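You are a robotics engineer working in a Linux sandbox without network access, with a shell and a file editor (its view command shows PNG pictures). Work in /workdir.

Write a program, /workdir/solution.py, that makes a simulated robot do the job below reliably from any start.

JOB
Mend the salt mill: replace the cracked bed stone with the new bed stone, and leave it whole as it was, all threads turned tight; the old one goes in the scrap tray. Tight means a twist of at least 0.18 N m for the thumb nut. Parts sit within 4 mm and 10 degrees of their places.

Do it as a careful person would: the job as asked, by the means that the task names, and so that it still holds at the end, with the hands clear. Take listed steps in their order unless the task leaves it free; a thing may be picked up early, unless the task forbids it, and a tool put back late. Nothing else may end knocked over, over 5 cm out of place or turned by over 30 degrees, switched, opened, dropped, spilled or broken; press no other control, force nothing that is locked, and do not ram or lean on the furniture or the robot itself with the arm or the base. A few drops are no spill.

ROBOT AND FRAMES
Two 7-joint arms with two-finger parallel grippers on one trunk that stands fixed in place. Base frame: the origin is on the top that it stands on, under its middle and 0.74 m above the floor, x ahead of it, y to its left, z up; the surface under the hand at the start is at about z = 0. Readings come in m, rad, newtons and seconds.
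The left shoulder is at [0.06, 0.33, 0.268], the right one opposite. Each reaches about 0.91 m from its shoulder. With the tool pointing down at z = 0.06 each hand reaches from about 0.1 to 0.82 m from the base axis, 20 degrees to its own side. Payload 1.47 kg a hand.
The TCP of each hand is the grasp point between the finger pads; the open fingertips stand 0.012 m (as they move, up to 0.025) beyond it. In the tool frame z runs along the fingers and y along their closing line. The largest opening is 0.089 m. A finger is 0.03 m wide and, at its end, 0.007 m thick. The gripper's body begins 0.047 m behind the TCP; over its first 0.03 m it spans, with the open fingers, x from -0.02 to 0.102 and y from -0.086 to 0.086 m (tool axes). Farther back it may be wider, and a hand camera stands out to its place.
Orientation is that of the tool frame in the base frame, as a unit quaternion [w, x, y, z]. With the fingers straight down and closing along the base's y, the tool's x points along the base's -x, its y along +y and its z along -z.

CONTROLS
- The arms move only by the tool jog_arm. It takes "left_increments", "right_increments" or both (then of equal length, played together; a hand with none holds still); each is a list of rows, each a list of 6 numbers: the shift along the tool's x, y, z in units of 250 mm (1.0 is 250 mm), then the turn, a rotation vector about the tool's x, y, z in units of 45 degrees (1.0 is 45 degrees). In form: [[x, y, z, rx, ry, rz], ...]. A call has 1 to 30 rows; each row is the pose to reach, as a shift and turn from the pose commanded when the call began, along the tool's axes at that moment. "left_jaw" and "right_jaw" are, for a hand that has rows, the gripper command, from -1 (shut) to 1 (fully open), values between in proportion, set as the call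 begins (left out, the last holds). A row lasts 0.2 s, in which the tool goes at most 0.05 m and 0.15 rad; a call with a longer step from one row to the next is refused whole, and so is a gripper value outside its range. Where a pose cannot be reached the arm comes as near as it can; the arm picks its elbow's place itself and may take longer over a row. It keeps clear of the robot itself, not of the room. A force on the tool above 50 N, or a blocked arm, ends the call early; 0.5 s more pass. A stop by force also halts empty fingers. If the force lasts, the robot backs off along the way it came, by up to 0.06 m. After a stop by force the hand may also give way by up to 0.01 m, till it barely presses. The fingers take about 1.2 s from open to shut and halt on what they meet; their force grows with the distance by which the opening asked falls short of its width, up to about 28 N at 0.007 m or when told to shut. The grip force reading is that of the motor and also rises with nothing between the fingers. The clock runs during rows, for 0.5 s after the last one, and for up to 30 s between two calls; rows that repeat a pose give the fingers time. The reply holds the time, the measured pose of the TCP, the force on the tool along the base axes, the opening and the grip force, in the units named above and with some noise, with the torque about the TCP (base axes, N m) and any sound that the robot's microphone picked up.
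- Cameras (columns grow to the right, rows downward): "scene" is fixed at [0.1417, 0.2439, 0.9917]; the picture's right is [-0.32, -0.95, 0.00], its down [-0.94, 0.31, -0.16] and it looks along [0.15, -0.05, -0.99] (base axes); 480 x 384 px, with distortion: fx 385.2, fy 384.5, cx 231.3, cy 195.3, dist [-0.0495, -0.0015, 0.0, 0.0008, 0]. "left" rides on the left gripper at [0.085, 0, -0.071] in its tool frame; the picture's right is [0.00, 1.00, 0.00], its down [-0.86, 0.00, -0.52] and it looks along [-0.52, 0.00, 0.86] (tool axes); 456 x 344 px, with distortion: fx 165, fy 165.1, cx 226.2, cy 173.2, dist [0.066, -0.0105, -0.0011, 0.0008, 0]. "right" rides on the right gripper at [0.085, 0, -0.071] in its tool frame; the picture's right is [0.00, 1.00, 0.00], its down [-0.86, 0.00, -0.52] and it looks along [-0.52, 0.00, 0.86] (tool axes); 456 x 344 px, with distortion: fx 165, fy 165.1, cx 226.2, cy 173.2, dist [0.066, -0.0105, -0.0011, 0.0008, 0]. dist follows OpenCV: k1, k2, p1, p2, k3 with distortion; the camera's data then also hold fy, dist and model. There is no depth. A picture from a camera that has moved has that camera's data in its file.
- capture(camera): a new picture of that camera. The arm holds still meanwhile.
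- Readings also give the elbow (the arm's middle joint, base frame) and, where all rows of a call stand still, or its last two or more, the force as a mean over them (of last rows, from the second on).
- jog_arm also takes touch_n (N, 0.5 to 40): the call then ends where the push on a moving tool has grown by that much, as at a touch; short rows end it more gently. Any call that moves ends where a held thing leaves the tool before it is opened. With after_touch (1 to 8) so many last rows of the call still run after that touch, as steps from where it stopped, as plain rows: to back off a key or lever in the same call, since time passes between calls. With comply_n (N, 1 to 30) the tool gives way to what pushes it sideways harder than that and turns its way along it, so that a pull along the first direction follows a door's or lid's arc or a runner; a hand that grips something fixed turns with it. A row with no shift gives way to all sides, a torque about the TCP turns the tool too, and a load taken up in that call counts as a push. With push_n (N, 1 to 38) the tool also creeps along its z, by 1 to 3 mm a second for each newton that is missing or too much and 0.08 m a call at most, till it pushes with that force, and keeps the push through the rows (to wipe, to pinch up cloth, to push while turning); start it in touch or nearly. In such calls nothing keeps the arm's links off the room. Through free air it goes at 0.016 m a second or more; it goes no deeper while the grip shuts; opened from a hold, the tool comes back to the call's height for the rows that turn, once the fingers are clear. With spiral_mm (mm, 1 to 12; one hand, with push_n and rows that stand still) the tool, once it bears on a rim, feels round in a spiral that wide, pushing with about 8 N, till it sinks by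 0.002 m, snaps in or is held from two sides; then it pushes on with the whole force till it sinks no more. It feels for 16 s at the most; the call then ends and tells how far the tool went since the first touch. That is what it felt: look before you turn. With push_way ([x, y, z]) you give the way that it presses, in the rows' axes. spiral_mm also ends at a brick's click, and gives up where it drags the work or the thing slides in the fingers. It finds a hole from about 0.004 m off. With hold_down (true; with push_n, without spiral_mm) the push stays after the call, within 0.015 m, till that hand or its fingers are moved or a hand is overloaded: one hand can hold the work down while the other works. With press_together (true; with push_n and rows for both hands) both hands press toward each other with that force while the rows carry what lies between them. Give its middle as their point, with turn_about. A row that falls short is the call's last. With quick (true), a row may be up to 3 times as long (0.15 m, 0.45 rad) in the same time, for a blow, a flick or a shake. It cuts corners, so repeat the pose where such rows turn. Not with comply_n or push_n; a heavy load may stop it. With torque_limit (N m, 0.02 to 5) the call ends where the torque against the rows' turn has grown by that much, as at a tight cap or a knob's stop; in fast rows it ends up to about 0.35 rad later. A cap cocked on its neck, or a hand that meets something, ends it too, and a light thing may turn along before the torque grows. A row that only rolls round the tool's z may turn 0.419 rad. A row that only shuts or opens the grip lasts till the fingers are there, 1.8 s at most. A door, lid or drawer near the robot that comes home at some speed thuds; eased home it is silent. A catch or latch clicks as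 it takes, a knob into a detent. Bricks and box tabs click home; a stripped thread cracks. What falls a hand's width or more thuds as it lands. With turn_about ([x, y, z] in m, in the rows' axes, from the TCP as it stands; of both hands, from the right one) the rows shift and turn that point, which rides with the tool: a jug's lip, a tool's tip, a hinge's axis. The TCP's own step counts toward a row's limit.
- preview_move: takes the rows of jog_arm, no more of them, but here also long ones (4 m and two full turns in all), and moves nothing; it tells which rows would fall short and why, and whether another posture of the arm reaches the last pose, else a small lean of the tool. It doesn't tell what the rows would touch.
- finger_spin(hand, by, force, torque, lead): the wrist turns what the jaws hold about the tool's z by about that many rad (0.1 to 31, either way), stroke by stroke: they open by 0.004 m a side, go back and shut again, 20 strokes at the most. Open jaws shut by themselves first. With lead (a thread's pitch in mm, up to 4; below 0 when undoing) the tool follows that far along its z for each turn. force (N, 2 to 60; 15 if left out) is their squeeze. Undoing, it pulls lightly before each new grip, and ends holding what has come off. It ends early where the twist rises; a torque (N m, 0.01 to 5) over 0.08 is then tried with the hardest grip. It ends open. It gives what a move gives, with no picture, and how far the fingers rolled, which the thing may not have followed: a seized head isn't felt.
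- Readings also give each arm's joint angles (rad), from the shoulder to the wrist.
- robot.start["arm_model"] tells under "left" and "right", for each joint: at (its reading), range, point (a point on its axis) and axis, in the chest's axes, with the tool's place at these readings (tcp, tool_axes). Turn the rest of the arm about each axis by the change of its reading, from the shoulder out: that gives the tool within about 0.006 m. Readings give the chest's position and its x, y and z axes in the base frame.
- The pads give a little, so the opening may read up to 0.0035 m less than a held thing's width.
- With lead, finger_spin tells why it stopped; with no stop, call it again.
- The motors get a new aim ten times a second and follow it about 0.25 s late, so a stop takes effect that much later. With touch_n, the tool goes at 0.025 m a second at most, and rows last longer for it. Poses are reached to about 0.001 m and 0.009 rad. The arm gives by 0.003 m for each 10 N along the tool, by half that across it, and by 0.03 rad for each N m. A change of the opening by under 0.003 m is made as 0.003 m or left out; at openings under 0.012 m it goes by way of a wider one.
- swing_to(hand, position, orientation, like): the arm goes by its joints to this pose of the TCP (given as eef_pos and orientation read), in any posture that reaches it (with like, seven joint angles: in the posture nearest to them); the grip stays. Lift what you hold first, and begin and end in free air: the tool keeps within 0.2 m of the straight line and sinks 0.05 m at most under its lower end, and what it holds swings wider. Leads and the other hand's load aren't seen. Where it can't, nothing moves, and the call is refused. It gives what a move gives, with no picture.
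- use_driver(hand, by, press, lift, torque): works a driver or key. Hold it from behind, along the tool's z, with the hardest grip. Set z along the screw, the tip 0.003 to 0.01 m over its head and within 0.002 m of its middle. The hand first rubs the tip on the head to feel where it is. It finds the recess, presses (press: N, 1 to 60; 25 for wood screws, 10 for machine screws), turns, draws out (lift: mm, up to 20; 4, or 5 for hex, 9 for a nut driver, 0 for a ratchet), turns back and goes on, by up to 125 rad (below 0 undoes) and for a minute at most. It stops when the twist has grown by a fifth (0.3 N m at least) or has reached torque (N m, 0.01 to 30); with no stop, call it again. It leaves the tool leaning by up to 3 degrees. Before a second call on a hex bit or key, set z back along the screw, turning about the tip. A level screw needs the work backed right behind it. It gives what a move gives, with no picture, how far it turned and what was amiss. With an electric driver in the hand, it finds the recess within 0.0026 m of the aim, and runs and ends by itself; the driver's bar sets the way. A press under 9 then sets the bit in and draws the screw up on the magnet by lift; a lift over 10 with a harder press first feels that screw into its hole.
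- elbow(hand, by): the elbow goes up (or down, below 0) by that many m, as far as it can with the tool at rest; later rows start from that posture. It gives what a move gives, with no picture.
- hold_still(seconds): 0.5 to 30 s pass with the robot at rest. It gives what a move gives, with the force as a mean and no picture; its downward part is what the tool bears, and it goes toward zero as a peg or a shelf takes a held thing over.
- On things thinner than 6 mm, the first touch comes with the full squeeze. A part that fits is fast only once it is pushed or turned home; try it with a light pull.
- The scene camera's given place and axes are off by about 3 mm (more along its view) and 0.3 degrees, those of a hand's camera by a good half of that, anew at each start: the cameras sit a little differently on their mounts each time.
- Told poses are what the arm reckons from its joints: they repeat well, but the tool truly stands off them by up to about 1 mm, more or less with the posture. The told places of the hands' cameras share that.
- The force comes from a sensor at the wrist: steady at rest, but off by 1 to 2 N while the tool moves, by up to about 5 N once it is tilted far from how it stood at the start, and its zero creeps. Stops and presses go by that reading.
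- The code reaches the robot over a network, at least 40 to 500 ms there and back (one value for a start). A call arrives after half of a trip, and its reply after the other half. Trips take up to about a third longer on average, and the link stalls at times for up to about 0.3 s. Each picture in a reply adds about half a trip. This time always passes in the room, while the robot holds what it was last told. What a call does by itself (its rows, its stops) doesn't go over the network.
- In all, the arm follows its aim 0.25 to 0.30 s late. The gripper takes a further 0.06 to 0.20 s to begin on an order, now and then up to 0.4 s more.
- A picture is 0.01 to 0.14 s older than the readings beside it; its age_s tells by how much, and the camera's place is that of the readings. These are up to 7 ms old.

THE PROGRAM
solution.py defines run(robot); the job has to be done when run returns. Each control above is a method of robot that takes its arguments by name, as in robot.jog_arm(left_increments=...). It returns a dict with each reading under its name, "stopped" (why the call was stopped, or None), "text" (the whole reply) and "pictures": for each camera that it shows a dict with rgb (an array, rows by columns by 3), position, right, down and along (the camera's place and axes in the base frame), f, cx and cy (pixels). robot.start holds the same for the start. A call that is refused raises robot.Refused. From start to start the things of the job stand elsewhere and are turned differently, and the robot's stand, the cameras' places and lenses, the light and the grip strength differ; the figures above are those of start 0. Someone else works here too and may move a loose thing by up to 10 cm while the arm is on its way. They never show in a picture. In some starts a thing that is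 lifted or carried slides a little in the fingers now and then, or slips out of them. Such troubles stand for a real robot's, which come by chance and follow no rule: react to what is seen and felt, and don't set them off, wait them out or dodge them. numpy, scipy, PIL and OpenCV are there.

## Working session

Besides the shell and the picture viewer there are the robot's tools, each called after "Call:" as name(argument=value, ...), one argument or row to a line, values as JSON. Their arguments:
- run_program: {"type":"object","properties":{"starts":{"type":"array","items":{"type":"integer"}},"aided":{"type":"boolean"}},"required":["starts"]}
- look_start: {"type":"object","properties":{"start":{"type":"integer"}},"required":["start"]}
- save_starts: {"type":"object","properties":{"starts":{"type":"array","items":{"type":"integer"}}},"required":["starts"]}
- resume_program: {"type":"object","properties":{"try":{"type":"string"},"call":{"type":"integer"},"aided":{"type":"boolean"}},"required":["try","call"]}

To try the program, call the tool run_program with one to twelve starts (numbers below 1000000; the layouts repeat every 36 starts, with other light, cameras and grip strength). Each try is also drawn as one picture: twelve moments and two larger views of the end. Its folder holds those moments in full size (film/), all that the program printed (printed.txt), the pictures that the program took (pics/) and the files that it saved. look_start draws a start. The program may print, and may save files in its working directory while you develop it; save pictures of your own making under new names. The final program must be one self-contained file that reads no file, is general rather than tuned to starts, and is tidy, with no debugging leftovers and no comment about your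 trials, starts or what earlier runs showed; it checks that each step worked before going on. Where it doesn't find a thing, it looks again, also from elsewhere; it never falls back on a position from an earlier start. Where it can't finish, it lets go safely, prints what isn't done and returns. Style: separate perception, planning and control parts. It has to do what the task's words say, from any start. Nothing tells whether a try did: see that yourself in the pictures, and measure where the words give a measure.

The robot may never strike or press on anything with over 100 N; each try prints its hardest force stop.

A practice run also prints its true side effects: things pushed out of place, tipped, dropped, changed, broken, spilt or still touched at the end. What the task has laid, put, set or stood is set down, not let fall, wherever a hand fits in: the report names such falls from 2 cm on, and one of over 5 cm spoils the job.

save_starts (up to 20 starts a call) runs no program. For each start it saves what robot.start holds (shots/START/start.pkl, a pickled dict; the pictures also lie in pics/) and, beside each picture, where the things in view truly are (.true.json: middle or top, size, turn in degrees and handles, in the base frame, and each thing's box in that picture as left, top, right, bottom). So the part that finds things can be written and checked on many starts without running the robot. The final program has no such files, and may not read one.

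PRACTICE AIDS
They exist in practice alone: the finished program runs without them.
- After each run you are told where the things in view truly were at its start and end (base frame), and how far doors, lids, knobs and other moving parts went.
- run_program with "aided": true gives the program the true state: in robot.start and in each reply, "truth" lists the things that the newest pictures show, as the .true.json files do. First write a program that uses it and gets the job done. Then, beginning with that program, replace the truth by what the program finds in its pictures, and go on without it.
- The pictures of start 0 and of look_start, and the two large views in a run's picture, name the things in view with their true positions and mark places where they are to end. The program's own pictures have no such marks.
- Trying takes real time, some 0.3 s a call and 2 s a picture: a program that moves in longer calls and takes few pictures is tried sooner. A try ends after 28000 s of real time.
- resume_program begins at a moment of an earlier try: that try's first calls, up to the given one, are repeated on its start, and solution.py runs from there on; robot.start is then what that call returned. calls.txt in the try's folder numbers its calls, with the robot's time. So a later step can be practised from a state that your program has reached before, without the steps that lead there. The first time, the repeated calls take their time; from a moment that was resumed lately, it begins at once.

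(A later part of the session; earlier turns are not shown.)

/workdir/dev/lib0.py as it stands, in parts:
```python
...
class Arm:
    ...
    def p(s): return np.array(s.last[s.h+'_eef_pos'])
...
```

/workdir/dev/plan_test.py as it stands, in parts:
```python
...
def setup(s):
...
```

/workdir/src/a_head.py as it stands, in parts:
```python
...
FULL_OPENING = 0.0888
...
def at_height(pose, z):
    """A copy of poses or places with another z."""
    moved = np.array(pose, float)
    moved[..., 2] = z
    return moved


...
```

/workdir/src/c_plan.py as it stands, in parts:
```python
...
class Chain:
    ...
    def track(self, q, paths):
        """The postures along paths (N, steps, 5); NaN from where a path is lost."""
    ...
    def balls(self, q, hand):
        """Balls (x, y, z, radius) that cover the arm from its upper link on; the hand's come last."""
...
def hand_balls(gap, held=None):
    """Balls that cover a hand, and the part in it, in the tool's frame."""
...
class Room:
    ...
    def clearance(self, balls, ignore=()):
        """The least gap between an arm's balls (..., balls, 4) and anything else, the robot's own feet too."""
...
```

View /workdir/dev/m0.png

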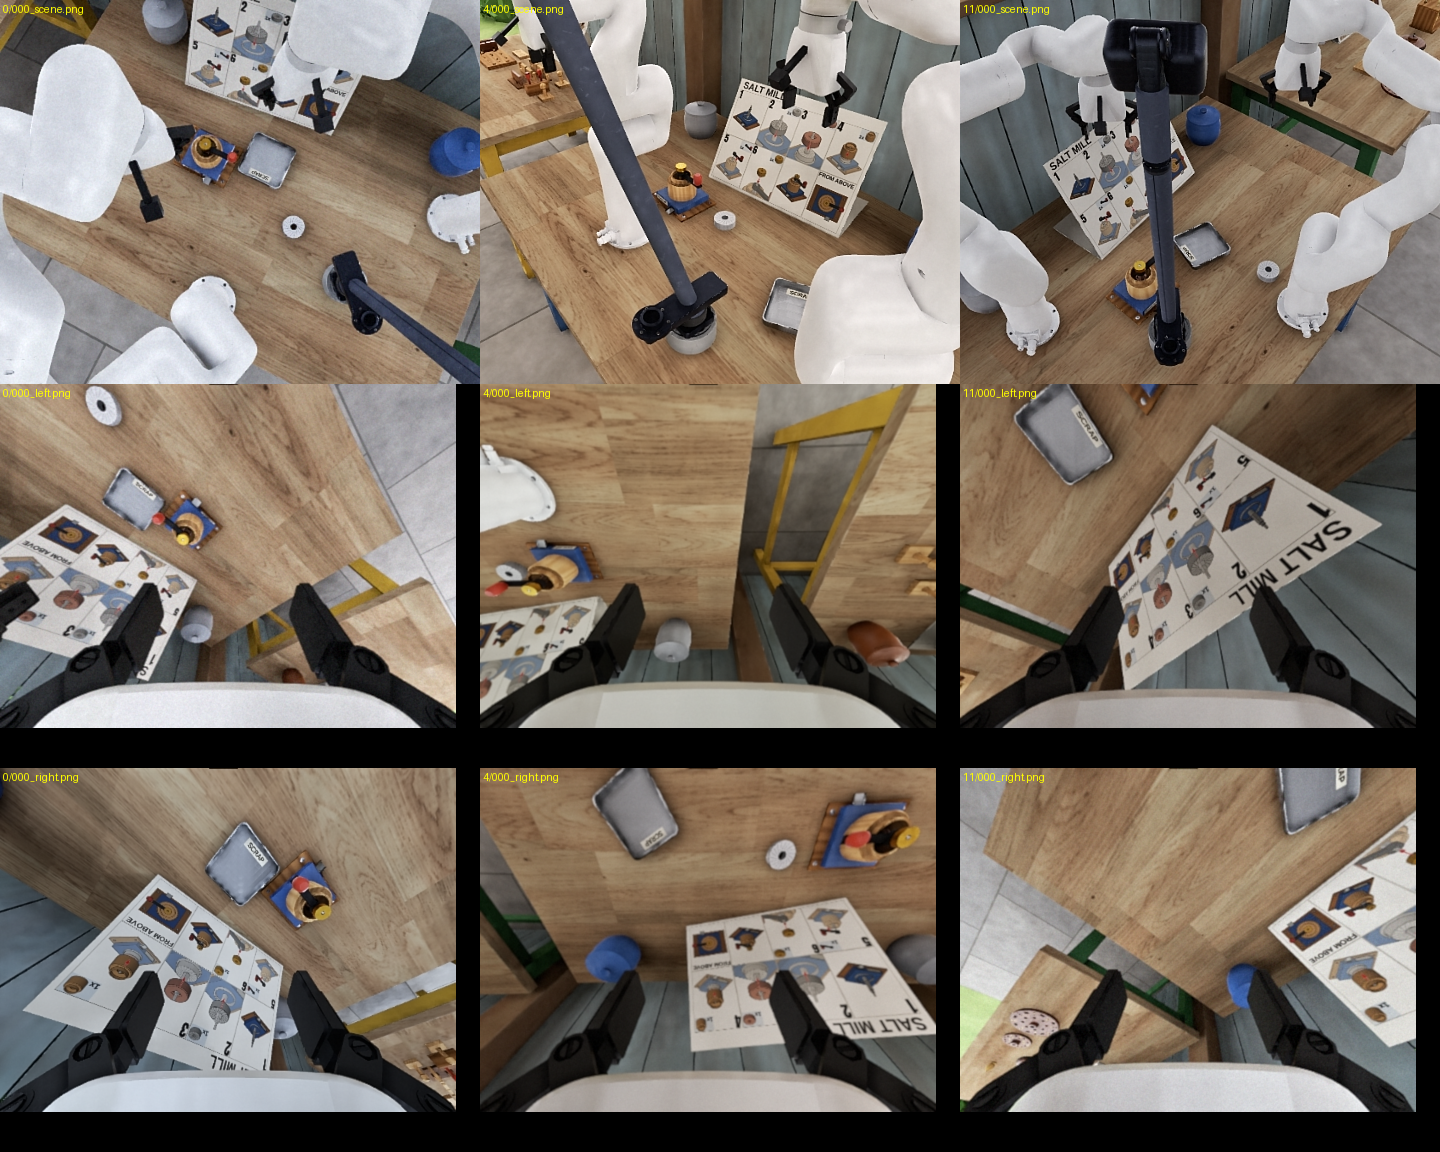

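```bash
cd /workdir; cat > dev/t.py <<'EOF'
exec(open('/workdir/dev/plan_test.py').read().split("if __name__")[0])
for s in range(36):
    d,ch,room=setup(s); out=[]
    for h in ch:
        o='right' if h=='left' else 'left'
        q=np.array(d[h+'_joint angles']); p=np.array(d[h+'_eef_pos'])
        hb=hand_balls(FULL_OPENING)
        room.resting_arm=ch[o].balls(np.array([d[o+'_joint angles']]),hb)[0]
        pose=np.r_[p,0,0]
        g0=room.clearance(ch[h].balls(q[None],hb))[0]
        way=np.sign(q[6])
        path=np.vstack([np.linspace(pose,at_height(pose,0.42),3),np.linspace(at_height(pose,0.42),np.r_[p[:2],0.42,way*4.2,0],18)])
        Q=ch[h].track(q,path[None])[0]
        g=room.clearance(ch[h].balls(Q,hb))
        room.resting_arm=np.array([[0,0,-1,0.]])
        g2=room.clearance(ch[h].balls(Q,hb))
        out.append(f'{h[0]} {p} q7 {q[6]:5.2f}->{Q[-1,6]:5.2f} gap0 {g0:.3f} spin {g.min():.3f} {g2.min():.3f}')
    print(s,*out)
EOF
python3 dev/t.py
```

```text
0 l [0.33 0.32 0.41] q7 -2.46->-5.55 gap0 0.116 spin 0.110 0.184 r [0.39 0.04 0.33] q7 -2.29-> 1.90 gap0 0.116 spin 0.078 0.133
1 l [0.38 0.1  0.31] q7 -2.46->-6.54 gap0 0.130 spin 0.125 0.129 r [ 0.33 -0.21  0.35] q7 -2.41-> 1.29 gap0 0.130 spin 0.122 0.122
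2 l [0.35 0.53 0.37] q7  2.48-> 6.37 gap0 0.193 spin 0.159 0.173 r [0.39 0.07 0.34] q7 -2.25-> 1.91 gap0 0.165 spin 0.165 0.165
3 l [0.35 0.44 0.36] q7  2.65-> 6.27 gap0 0.142 spin 0.085 0.123 r [0.39 0.04 0.32] q7 -2.29-> 1.89 gap0 0.165 spin 0.140 0.140
4 l [0.07 0.73 0.33] q7  1.60-> 5.73 gap0 0.126 spin 0.126 0.126 r [0.32 0.04 0.37] q7 -2.19-> 2.01 gap0 0.193 spin 0.166 0.207
5 l [0.35 0.49 0.36] q7  2.44-> 6.05 gap0 0.148 spin 0.053 0.148 r [0.39 0.02 0.39] q7 -2.33-> 1.86 gap0 0.212 spin 0.207 0.207
6 l [0.39 0.53 0.31] q7  2.44-> 6.27 gap0 0.196 spin 0.175 0.187 r [0.46 0.01 0.35] q7 -2.41-> 1.72 gap0 0.152 spin 0.152 0.152
7 l [0.36 0.4  0.35] q7  2.66-> 6.15 gap0 0.125 spin 0.013 0.105 r [0.39 0.04 0.31] q7 -2.29-> 1.90 gap0 0.164 spin 0.159 0.164
8 l [0.38 0.41 0.32] q7  2.67-> 6.25 gap0 0.140 spin 0.027 0.121 r [0.39 0.05 0.35] q7 -2.29-> 1.90 gap0 0.138 spin 0.138 0.138
9 l [0.37 0.46 0.34] q7  2.58-> 6.24 gap0 0.155 spin 0.079 0.141 r [0.39 0.01 0.37] q7 -2.35-> 1.85 gap0 0.155 spin 0.126 0.126
10 l [0.39 0.38 0.35] q7  2.64-> 6.14 gap0 0.112 spin -0.056 0.110 r [0.32 0.05 0.37] q7 -2.18-> 2.03 gap0 0.130 spin 0.098 0.143
11 l [0.37 0.12 0.33] q7 -2.47->-6.41 gap0 0.063 spin 0.055 0.055 r [ 0.43 -0.33  0.36] q7 -2.70-> 1.15 gap0 0.200 spin 0.199 0.199
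12 l [0.36 0.47 0.33] q7  2.53-> 6.16 gap0 0.137 spin 0.114 0.136 r [0.46 0.03 0.34] q7 -2.39-> 1.73 gap0 0.097 spin 0.064 0.064
13 l [0.34 0.38 0.35] q7  2.58-> 5.91 gap0 0.080 spin -0.071 0.080 r [0.32 0.05 0.38] q7 -2.16-> 2.04 gap0 0.135 spin 0.099 0.199
14 l [0.41 0.4  0.33] q7  2.65-> 6.26 gap0 0.141 spin 0.084 0.097 r [0.46 0.01 0.37] q7 -2.43-> 1.71 gap0 0.084 spin 0.040 0.040
15 l [0.44 0.49 0.4 ] q7  2.65-> 6.65 gap0 0.176 spin 0.131 0.131 r [0.39 0.07 0.35] q7 -2.25-> 1.91 gap0 0.202 spin 0.187 0.189
16 l [0.46 0.02 0.33] q7 -2.47->-6.61 gap0 0.068 spin 0.024 0.024 r [ 0.35 -0.3   0.35] q7 -2.40-> 1.17 gap0 0.159 spin 0.134 0.134
17 l [0.36 0.51 0.4 ] q7  2.57-> 6.48 gap0 0.163 spin 0.132 0.140 r [0.32 0.03 0.37] q7 -2.19-> 2.00 gap0 0.203 spin 0.183 0.183
18 l [0.35 0.54 0.36] q7  2.41-> 6.24 gap0 0.184 spin 0.142 0.176 r [0.39 0.03 0.32] q7 -2.31-> 1.88 gap0 0.229 spin 0.224 0.231
19 l [0.36 0.45 0.36] q7  2.64-> 6.33 gap0 0.167 spin 0.077 0.136 r [0.38 0.08 0.35] q7 -2.24-> 1.91 gap0 0.185 spin 0.175 0.186
20 l [0.35 0.4  0.34] q7  2.70-> 6.20 gap0 0.135 spin -0.027 0.100 r [0.32 0.05 0.4 ] q7 -2.16-> 2.04 gap0 0.146 spin 0.132 0.145
21 l [0.33 0.32 0.41] q7 -2.53->-5.68 gap0 0.184 spin 0.184 0.184 r [ 0.46 -0.03  0.33] q7 -2.48-> 1.70 gap0 0.182 spin 0.156 0.156
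22 l [0.34 0.46 0.34] q7  2.56-> 6.14 gap0 0.143 spin 0.039 0.124 r [0.39 0.07 0.34] q7 -2.26-> 1.91 gap0 0.179 spin 0.150 0.150
23 l [0.37 0.14 0.37] q7 -2.40->-6.11 gap0 0.069 spin -0.060 -0.060 r [ 0.37 -0.12  0.39] q7 -2.45-> 1.61 gap0 0.069 spin 0.069 0.211
24 l [0.39 0.41 0.35] q7  2.60-> 6.14 gap0 0.130 spin -0.026 0.127 r [0.38 0.08 0.33] q7 -2.24-> 1.92 gap0 0.139 spin 0.116 0.151
25 l [0.35 0.4  0.34] q7  2.71-> 6.21 gap0 0.139 spin -0.024 0.098 r [0.32 0.05 0.39] q7 -2.17-> 2.03 gap0 0.170 spin 0.143 0.238
26 l [0.07 0.73 0.36] q7  1.60-> 5.73 gap0 0.126 spin 0.126 0.126 r [0.32 0.04 0.39] q7 -2.18-> 2.02 gap0 0.186 spin 0.161 0.204
27 l [0.36 0.15 0.38] q7 -2.49->-6.33 gap0 0.095 spin 0.025 0.025 r [ 0.33 -0.21  0.38] q7 -2.43-> 1.27 gap0 0.170 spin 0.158 0.185
28 l [0.36 0.15 0.36] q7 -2.48->-6.29 gap0 0.090 spin 0.007 0.007 r [ 0.43 -0.33  0.36] q7 -2.59-> 1.18 gap0 0.227 spin 0.226 0.226
29 l [0.35 0.5  0.4 ] q7  2.49-> 6.21 gap0 0.138 spin 0.093 0.136 r [0.38 0.07 0.31] q7 -2.24-> 1.92 gap0 0.151 spin 0.132 0.132
30 l [0.39 0.52 0.37] q7  2.54-> 6.54 gap0 0.193 spin 0.182 0.188 r [0.38 0.07 0.32] q7 -2.25-> 1.92 gap0 0.190 spin 0.191 0.191
31 l [0.39 0.06 0.3 ] q7 -2.44->-6.61 gap0 0.133 spin 0.129 0.129 r [ 0.43 -0.42  0.33] q7  2.59->-1.37 gap0 0.162 spin 0.162 0.162
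32 l [0.43 0.5  0.37] q7  2.62-> 6.68 gap0 0.135 spin 0.090 0.090 r [0.46 0.03 0.32] q7 -2.39-> 1.73 gap0 0.095 spin 0.063 0.063
33 l [0.19 0.71 0.38] q7  1.84-> 5.94 gap0 0.197 spin 0.197 0.197 r [0.39 0.03 0.4 ] q7 -2.32-> 1.88 gap0 0.183 spin 0.172 0.172
34 l [0.4  0.47 0.4 ] q7  2.55-> 6.22 gap0 0.182 spin 0.130 0.165 r [0.46 0.01 0.31] q7 -2.42-> 1.72 gap0 0.053 spin 0.053 0.053
35 l [0.4  0.52 0.4 ] q7  2.48-> 6.26 gap0 0.202 spin 0.148 0.185 r [0.46 0.03 0.35] q7 -2.39-> 1.73 gap0 0.124 spin 0.105 0.105
```

```bash
cd /workdir; timeout 500 python3 dev/plan_test.py
```

```text
0 l [0.42 0.22] spin  6.25  0.0/24  0.0/ 1  0.0/23  0.0/23  0.0/23 tray  0.0/20 new  0.0/16 0.3
0 r [0.42 0.22] spin  6.25  0.0/24  0.0/ 1  0.0/24  0.0/24  0.0/14 tray  0.4/22 new  0.0/17 0.5
1 l [ 0.11 -0.1 ] spin  5.75  0.0/22  1.3/ 1  0.0/22  0.0/24  0.0/11 tray  0.0/16 new  1.1/11 0.2
1 r [ 0.11 -0.1 ] spin  6.75  0.2/24  1.6/ 1  0.8/22  0.9/24  0.0/ 7 tray  0.0/13 new  1.5/12 0.5
2 l [0.34 0.35] spin  6.50  0.0/24  0.0/ 1  0.0/24  0.0/24  0.0/20 tray  0.0/22 new  0.0/21 0.3
2 r [0.34 0.35] spin  0.00  inf/ 0  inf/ 0  inf/ 0  inf/ 0  0.0/10 tray  0.0/20 new  0.0/18 0.4
3 l [0.24 0.25] spin  6.75  0.9/24  0.9/ 1  1.9/24  2.0/24  0.0/13 tray  0.0/21 new  0.0/15 0.2
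3 r [0.24 0.25] spin  6.25  0.0/24  0.0/ 1  0.0/24  0.0/24  0.0/12 tray  0.0/20 new  0.0/18 0.5
4 l [0.24 0.35] spin  6.75  1.2/24  1.6/ 1  inf/ 0  inf/ 0  0.0/14 tray  0.0/22 new  0.0/17 0.2
4 r [0.24 0.35] spin  6.00  0.3/24  0.0/ 1  1.2/11  0.3/24  0.0/ 8 tray  0.0/19 new  0.1/16 0.5
5 l [0.34 0.25] spin  6.50  0.0/24  0.0/ 1  0.0/24  0.0/24  0.0/21 tray  0.0/23 new  0.0/19 0.3
5 r [0.34 0.25] spin  6.25  0.0/24  0.0/ 1  0.0/24  0.0/24  0.0/15 tray  0.0/20 new  0.0/22 0.5
6 l [0.34 0.25] spin  6.50  0.0/24  0.0/ 1  0.0/24  0.0/24  0.0/21 tray  0.0/16 new  0.0/18 0.3
6 r [0.34 0.25] spin  6.25  0.0/24  0.0/ 1  0.0/24  0.0/24  0.0/15 tray  0.0/20 new  0.4/22 0.5
7 l [0.29 0.25] spin  6.75  0.0/24  0.0/ 1  0.6/24  0.6/24  0.0/17 tray  0.0/22 new  0.0/16 0.3
7 r [0.29 0.25] spin  6.25  0.0/24  0.0/ 1  0.0/24  0.0/24  0.0/14 tray  0.0/20 new  0.0/17 0.5
8 l [0.42 0.22] spin  6.25  0.0/24  0.0/ 1  0.0/23  0.0/23  0.0/23 tray  0.0/22 new  0.7/12 0.3
8 r [0.42 0.22] spin  6.25  0.0/24  0.0/ 1  0.0/24  0.0/24  0.0/14 tray  0.1/21 new  0.0/18 0.5
9 l [0.34 0.35] spin  6.50  0.0/24  0.0/ 1  0.0/24  0.0/24  0.0/18 tray  0.0/20 new  0.5/17 0.3
9 r [0.34 0.35] spin  0.00  inf/ 0  inf/ 0  inf/ 0  inf/ 0  0.0/10 tray  0.0/20 new  0.7/14 0.4
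10 l [0.42 0.22] spin  6.25  0.0/24  0.0/ 1  0.0/23  0.0/23  0.0/23 tray  0.0/20 new  0.3/18 0.3
10 r [0.42 0.22] spin  6.25  0.0/24  0.0/ 1  0.0/24  0.0/24  0.0/14 tray  0.0/21 new  0.0/19 0.5
11 l [0.13 0.06] spin  6.50  0.0/24  0.0/ 1  0.0/18  0.0/18  0.0/ 9 tray  0.0/21 new  1.1/ 8 0.2
11 r [0.13 0.06] spin  6.00  0.0/24  0.0/ 1  0.0/16  0.0/16  0.0/13 tray  0.0/22 new  2.1/10 0.5
12 l [0.24 0.25] spin  6.75  0.9/24  0.9/ 1  1.9/24  2.0/24  0.0/13 tray  0.0/16 new  0.0/13 0.2
12 r [0.24 0.25] spin  6.25  0.0/24  0.0/ 1  0.0/24  0.0/24  0.0/12 tray  0.0/17 new  0.0/17 0.5
13 l [0.29 0.3 ] spin  6.75  0.3/24  0.3/ 1  0.9/24  1.0/24  0.0/13 tray  0.0/18 new  1.0/16 0.3
13 r [0.29 0.3 ] spin  6.25  0.0/24  0.0/ 1  0.0/24  0.0/24  0.0/11 tray  0.0/19 new  1.1/19 0.5
14 l [0.34 0.25] spin  6.50  0.0/24  0.0/ 1  0.0/24  0.0/24  0.3/19 tray  0.0/19 new  0.5/21 0.3
14 r [0.34 0.25] spin  6.25  0.0/24  0.0/ 1  0.0/24  0.0/24  0.0/14 tray  0.0/21 new  0.4/21 0.5
15 l [0.34 0.3 ] spin  6.50  0.0/24  0.0/ 1  0.0/24  0.0/24  0.0/20 tray  0.0/22 new  0.5/14 0.3
15 r [0.34 0.3 ] spin  6.00  0.0/24  0.0/ 1  0.0/24  0.0/24  0.0/12 tray  0.0/21 new  0.9/13 0.5
16 l [0.19 0.  ] spin  6.00  0.0/24  0.3/ 1  0.0/24  0.0/24  0.0/19 tray  0.0/16 new  2.0/ 7 0.3
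16 r [0.19 0.  ] spin  6.00  0.0/24  0.0/ 1  0.0/24  0.0/24  0.0/19 tray  0.1/12 new  2.7/ 4 0.5
17 l [0.29 0.25] spin  6.75  0.0/24  0.0/ 1  0.6/24  0.6/24  0.0/15 tray  0.0/18 new  0.0/19 0.3
17 r [0.29 0.25] spin  6.25  0.0/24  0.0/ 1  0.0/24  0.0/24  0.0/13 tray  0.0/22 new  0.0/19 0.5
18 l [0.34 0.3 ] spin  6.50  0.0/24  0.0/ 1  0.0/24  0.0/24  0.0/20 tray  0.0/20 new  0.0/20 0.3
18 r [0.34 0.3 ] spin  6.00  0.0/24  0.0/ 1  0.0/24  0.0/24  0.0/12 tray  0.0/21 new  0.0/16 0.5
19 l [0.34 0.25] spin  6.50  0.0/24  0.0/ 1  0.0/24  0.0/24  0.0/21 tray  0.0/22 new  0.0/20 0.3
19 r [0.34 0.25] spin  6.25  0.0/24  0.0/ 1  0.0/24  0.0/24  0.0/15 tray  0.0/19 new  0.0/22 0.5
20 l [0.42 0.22] spin  6.25  0.0/24  0.0/ 1  0.0/23  0.0/23  0.0/23 tray  0.1/12 new  0.5/18 0.3
20 r [0.42 0.22] spin  6.25  0.0/24  0.0/ 1  0.0/24  0.0/24  0.0/14 tray  0.0/19 new  0.0/19 0.5
21 l [0.34 0.25] spin  6.50  0.0/24  0.0/ 1  0.0/24  0.0/24  0.0/21 tray  0.0/15 new  0.0/22 0.3
21 r [0.34 0.25] spin  6.25  0.0/24  0.0/ 1  0.0/24  0.0/24  0.0/15 tray  0.0/20 new  0.0/23 0.5
22 l [0.34 0.25] spin  6.50  0.0/24  0.0/ 1  0.0/24  0.0/24  0.0/21 tray  0.0/18 new  0.2/12 0.3
22 r [0.34 0.25] spin  6.25  0.0/24  0.0/ 1  0.0/24  0.0/24  0.0/15 tray  0.0/22 new  0.0/18 0.5
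23 l [0.13 0.06] spin  6.50  0.0/24  0.0/ 1  0.0/18  0.0/18  0.0/ 9 tray  0.0/19 new  0.2/21 0.3
23 r [0.13 0.06] spin  6.00  0.0/24  0.0/ 1  0.0/16  0.0/16  0.0/13 tray  0.0/19 new  1.2/21 0.5
24 l [0.34 0.35] spin  6.50  0.0/24  0.0/ 1  0.0/24  0.0/24  0.0/20 tray  0.0/21 new  2.1/ 9 0.3
24 r [0.34 0.35] spin  0.00  inf/ 0  inf/ 0  inf/ 0  inf/ 0  0.0/10 tray  0.0/20 new  1.6/12 0.4
25 l [0.34 0.35] spin  6.50  0.0/24  0.0/ 1  0.0/24  0.0/24  0.6/18 tray  0.0/21 new  0.0/21 0.3
25 r [0.34 0.35] spin  0.00  inf/ 0  inf/ 0  inf/ 0  inf/ 0  0.0/10 tray  0.0/20 new  0.0/16 0.4
26 l [0.24 0.35] spin  6.75  1.2/24  1.6/ 1  inf/ 0  inf/ 0  0.0/14 tray  0.0/21 new  0.0/18 0.2
26 r [0.24 0.35] spin  6.00  0.3/24  0.0/ 1  1.2/12  0.3/24  0.0/ 8 tray  0.0/20 new  0.0/21 0.5
27 l [0.13 0.06] spin  6.50  0.0/24  0.0/ 1  0.0/18  0.0/18  0.0/ 9 tray  0.0/11 new  0.0/22 0.2
27 r [0.13 0.06] spin  6.00  0.0/24  0.0/ 1  0.0/16  0.0/16  0.0/13 tray  0.0/21 new  0.0/21 0.5
28 l [0.13 0.06] spin  6.50  0.0/24  0.0/ 1  0.0/18  0.0/18  0.0/ 9 tray  0.0/19 new  0.0/17 0.2
28 r [0.13 0.06] spin  6.00  0.0/24  0.0/ 1  0.0/16  0.0/16  0.0/13 tray  0.0/21 new  0.3/12 0.5
29 l [0.24 0.25] spin  6.75  0.9/24  0.9/ 1  1.9/24  2.0/24  0.0/13 tray  0.0/13 new  1.6/14 0.2
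29 r [0.24 0.25] spin  6.25  0.0/24  0.0/ 1  0.0/24  0.0/24  0.0/12 tray  0.0/16 new  2.0/ 7 0.5
30 l [0.34 0.3 ] spin  6.50  0.0/24  0.0/ 1  0.0/24  0.0/24  0.0/20 tray  0.0/18 new  1.6/11 0.2
30 r [0.34 0.3 ] spin  6.00  0.0/24  0.0/ 1  0.0/24  0.0/24  0.0/12 tray  0.0/20 new  0.9/11 0.5
31 l [ 0.11 -0.1 ] spin  5.75  0.0/22  1.3/ 1  0.0/22  0.0/24  0.0/11 tray  0.0/20 new  3.6/ 1 0.3
31 r [ 0.11 -0.1 ] spin  6.75  0.2/24  1.6/ 1  0.8/22  0.9/24  0.0/ 7 tray  0.0/22 new  1.4/ 4 0.5
32 l [0.24 0.25] spin  6.75  0.9/24  0.9/ 1  1.9/24  2.0/24  0.0/13 tray  0.0/21 new  0.3/19 0.2
32 r [0.24 0.25] spin  6.25  0.0/24  0.0/ 1  0.0/24  0.0/24  0.0/12 tray  0.0/19 new  0.4/21 0.5
33 l [0.34 0.35] spin  6.50  0.0/24  0.0/ 1  0.0/24  0.0/24  0.0/20 tray  0.0/21 new  0.3/17 0.3
33 r [0.34 0.35] spin  0.00  inf/ 0  inf/ 0  inf/ 0  inf/ 0  0.0/10 tray  0.0/20 new  0.3/13 0.4
34 l [0.42 0.22] spin  6.25  0.0/24  0.0/ 1  0.0/23  0.0/23  0.0/23 tray  0.0/13 new  0.0/20 0.3
34 r [0.42 0.22] spin  6.25  0.0/24  0.0/ 1  0.0/24  0.0/24  0.0/14 tray  0.0/11 new  0.0/20 0.5
35 l [0.42 0.22] spin  6.25  0.0/24  0.0/ 1  0.0/23  0.0/23  0.0/23 tray  0.0/21 new  1.9/ 5 0.3
35 r [0.42 0.22] spin  6.25  0.0/24  0.0/ 1  0.0/24  0.0/24  0.0/14 tray  0.0/21 new  1.9/ 5 0.5
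```

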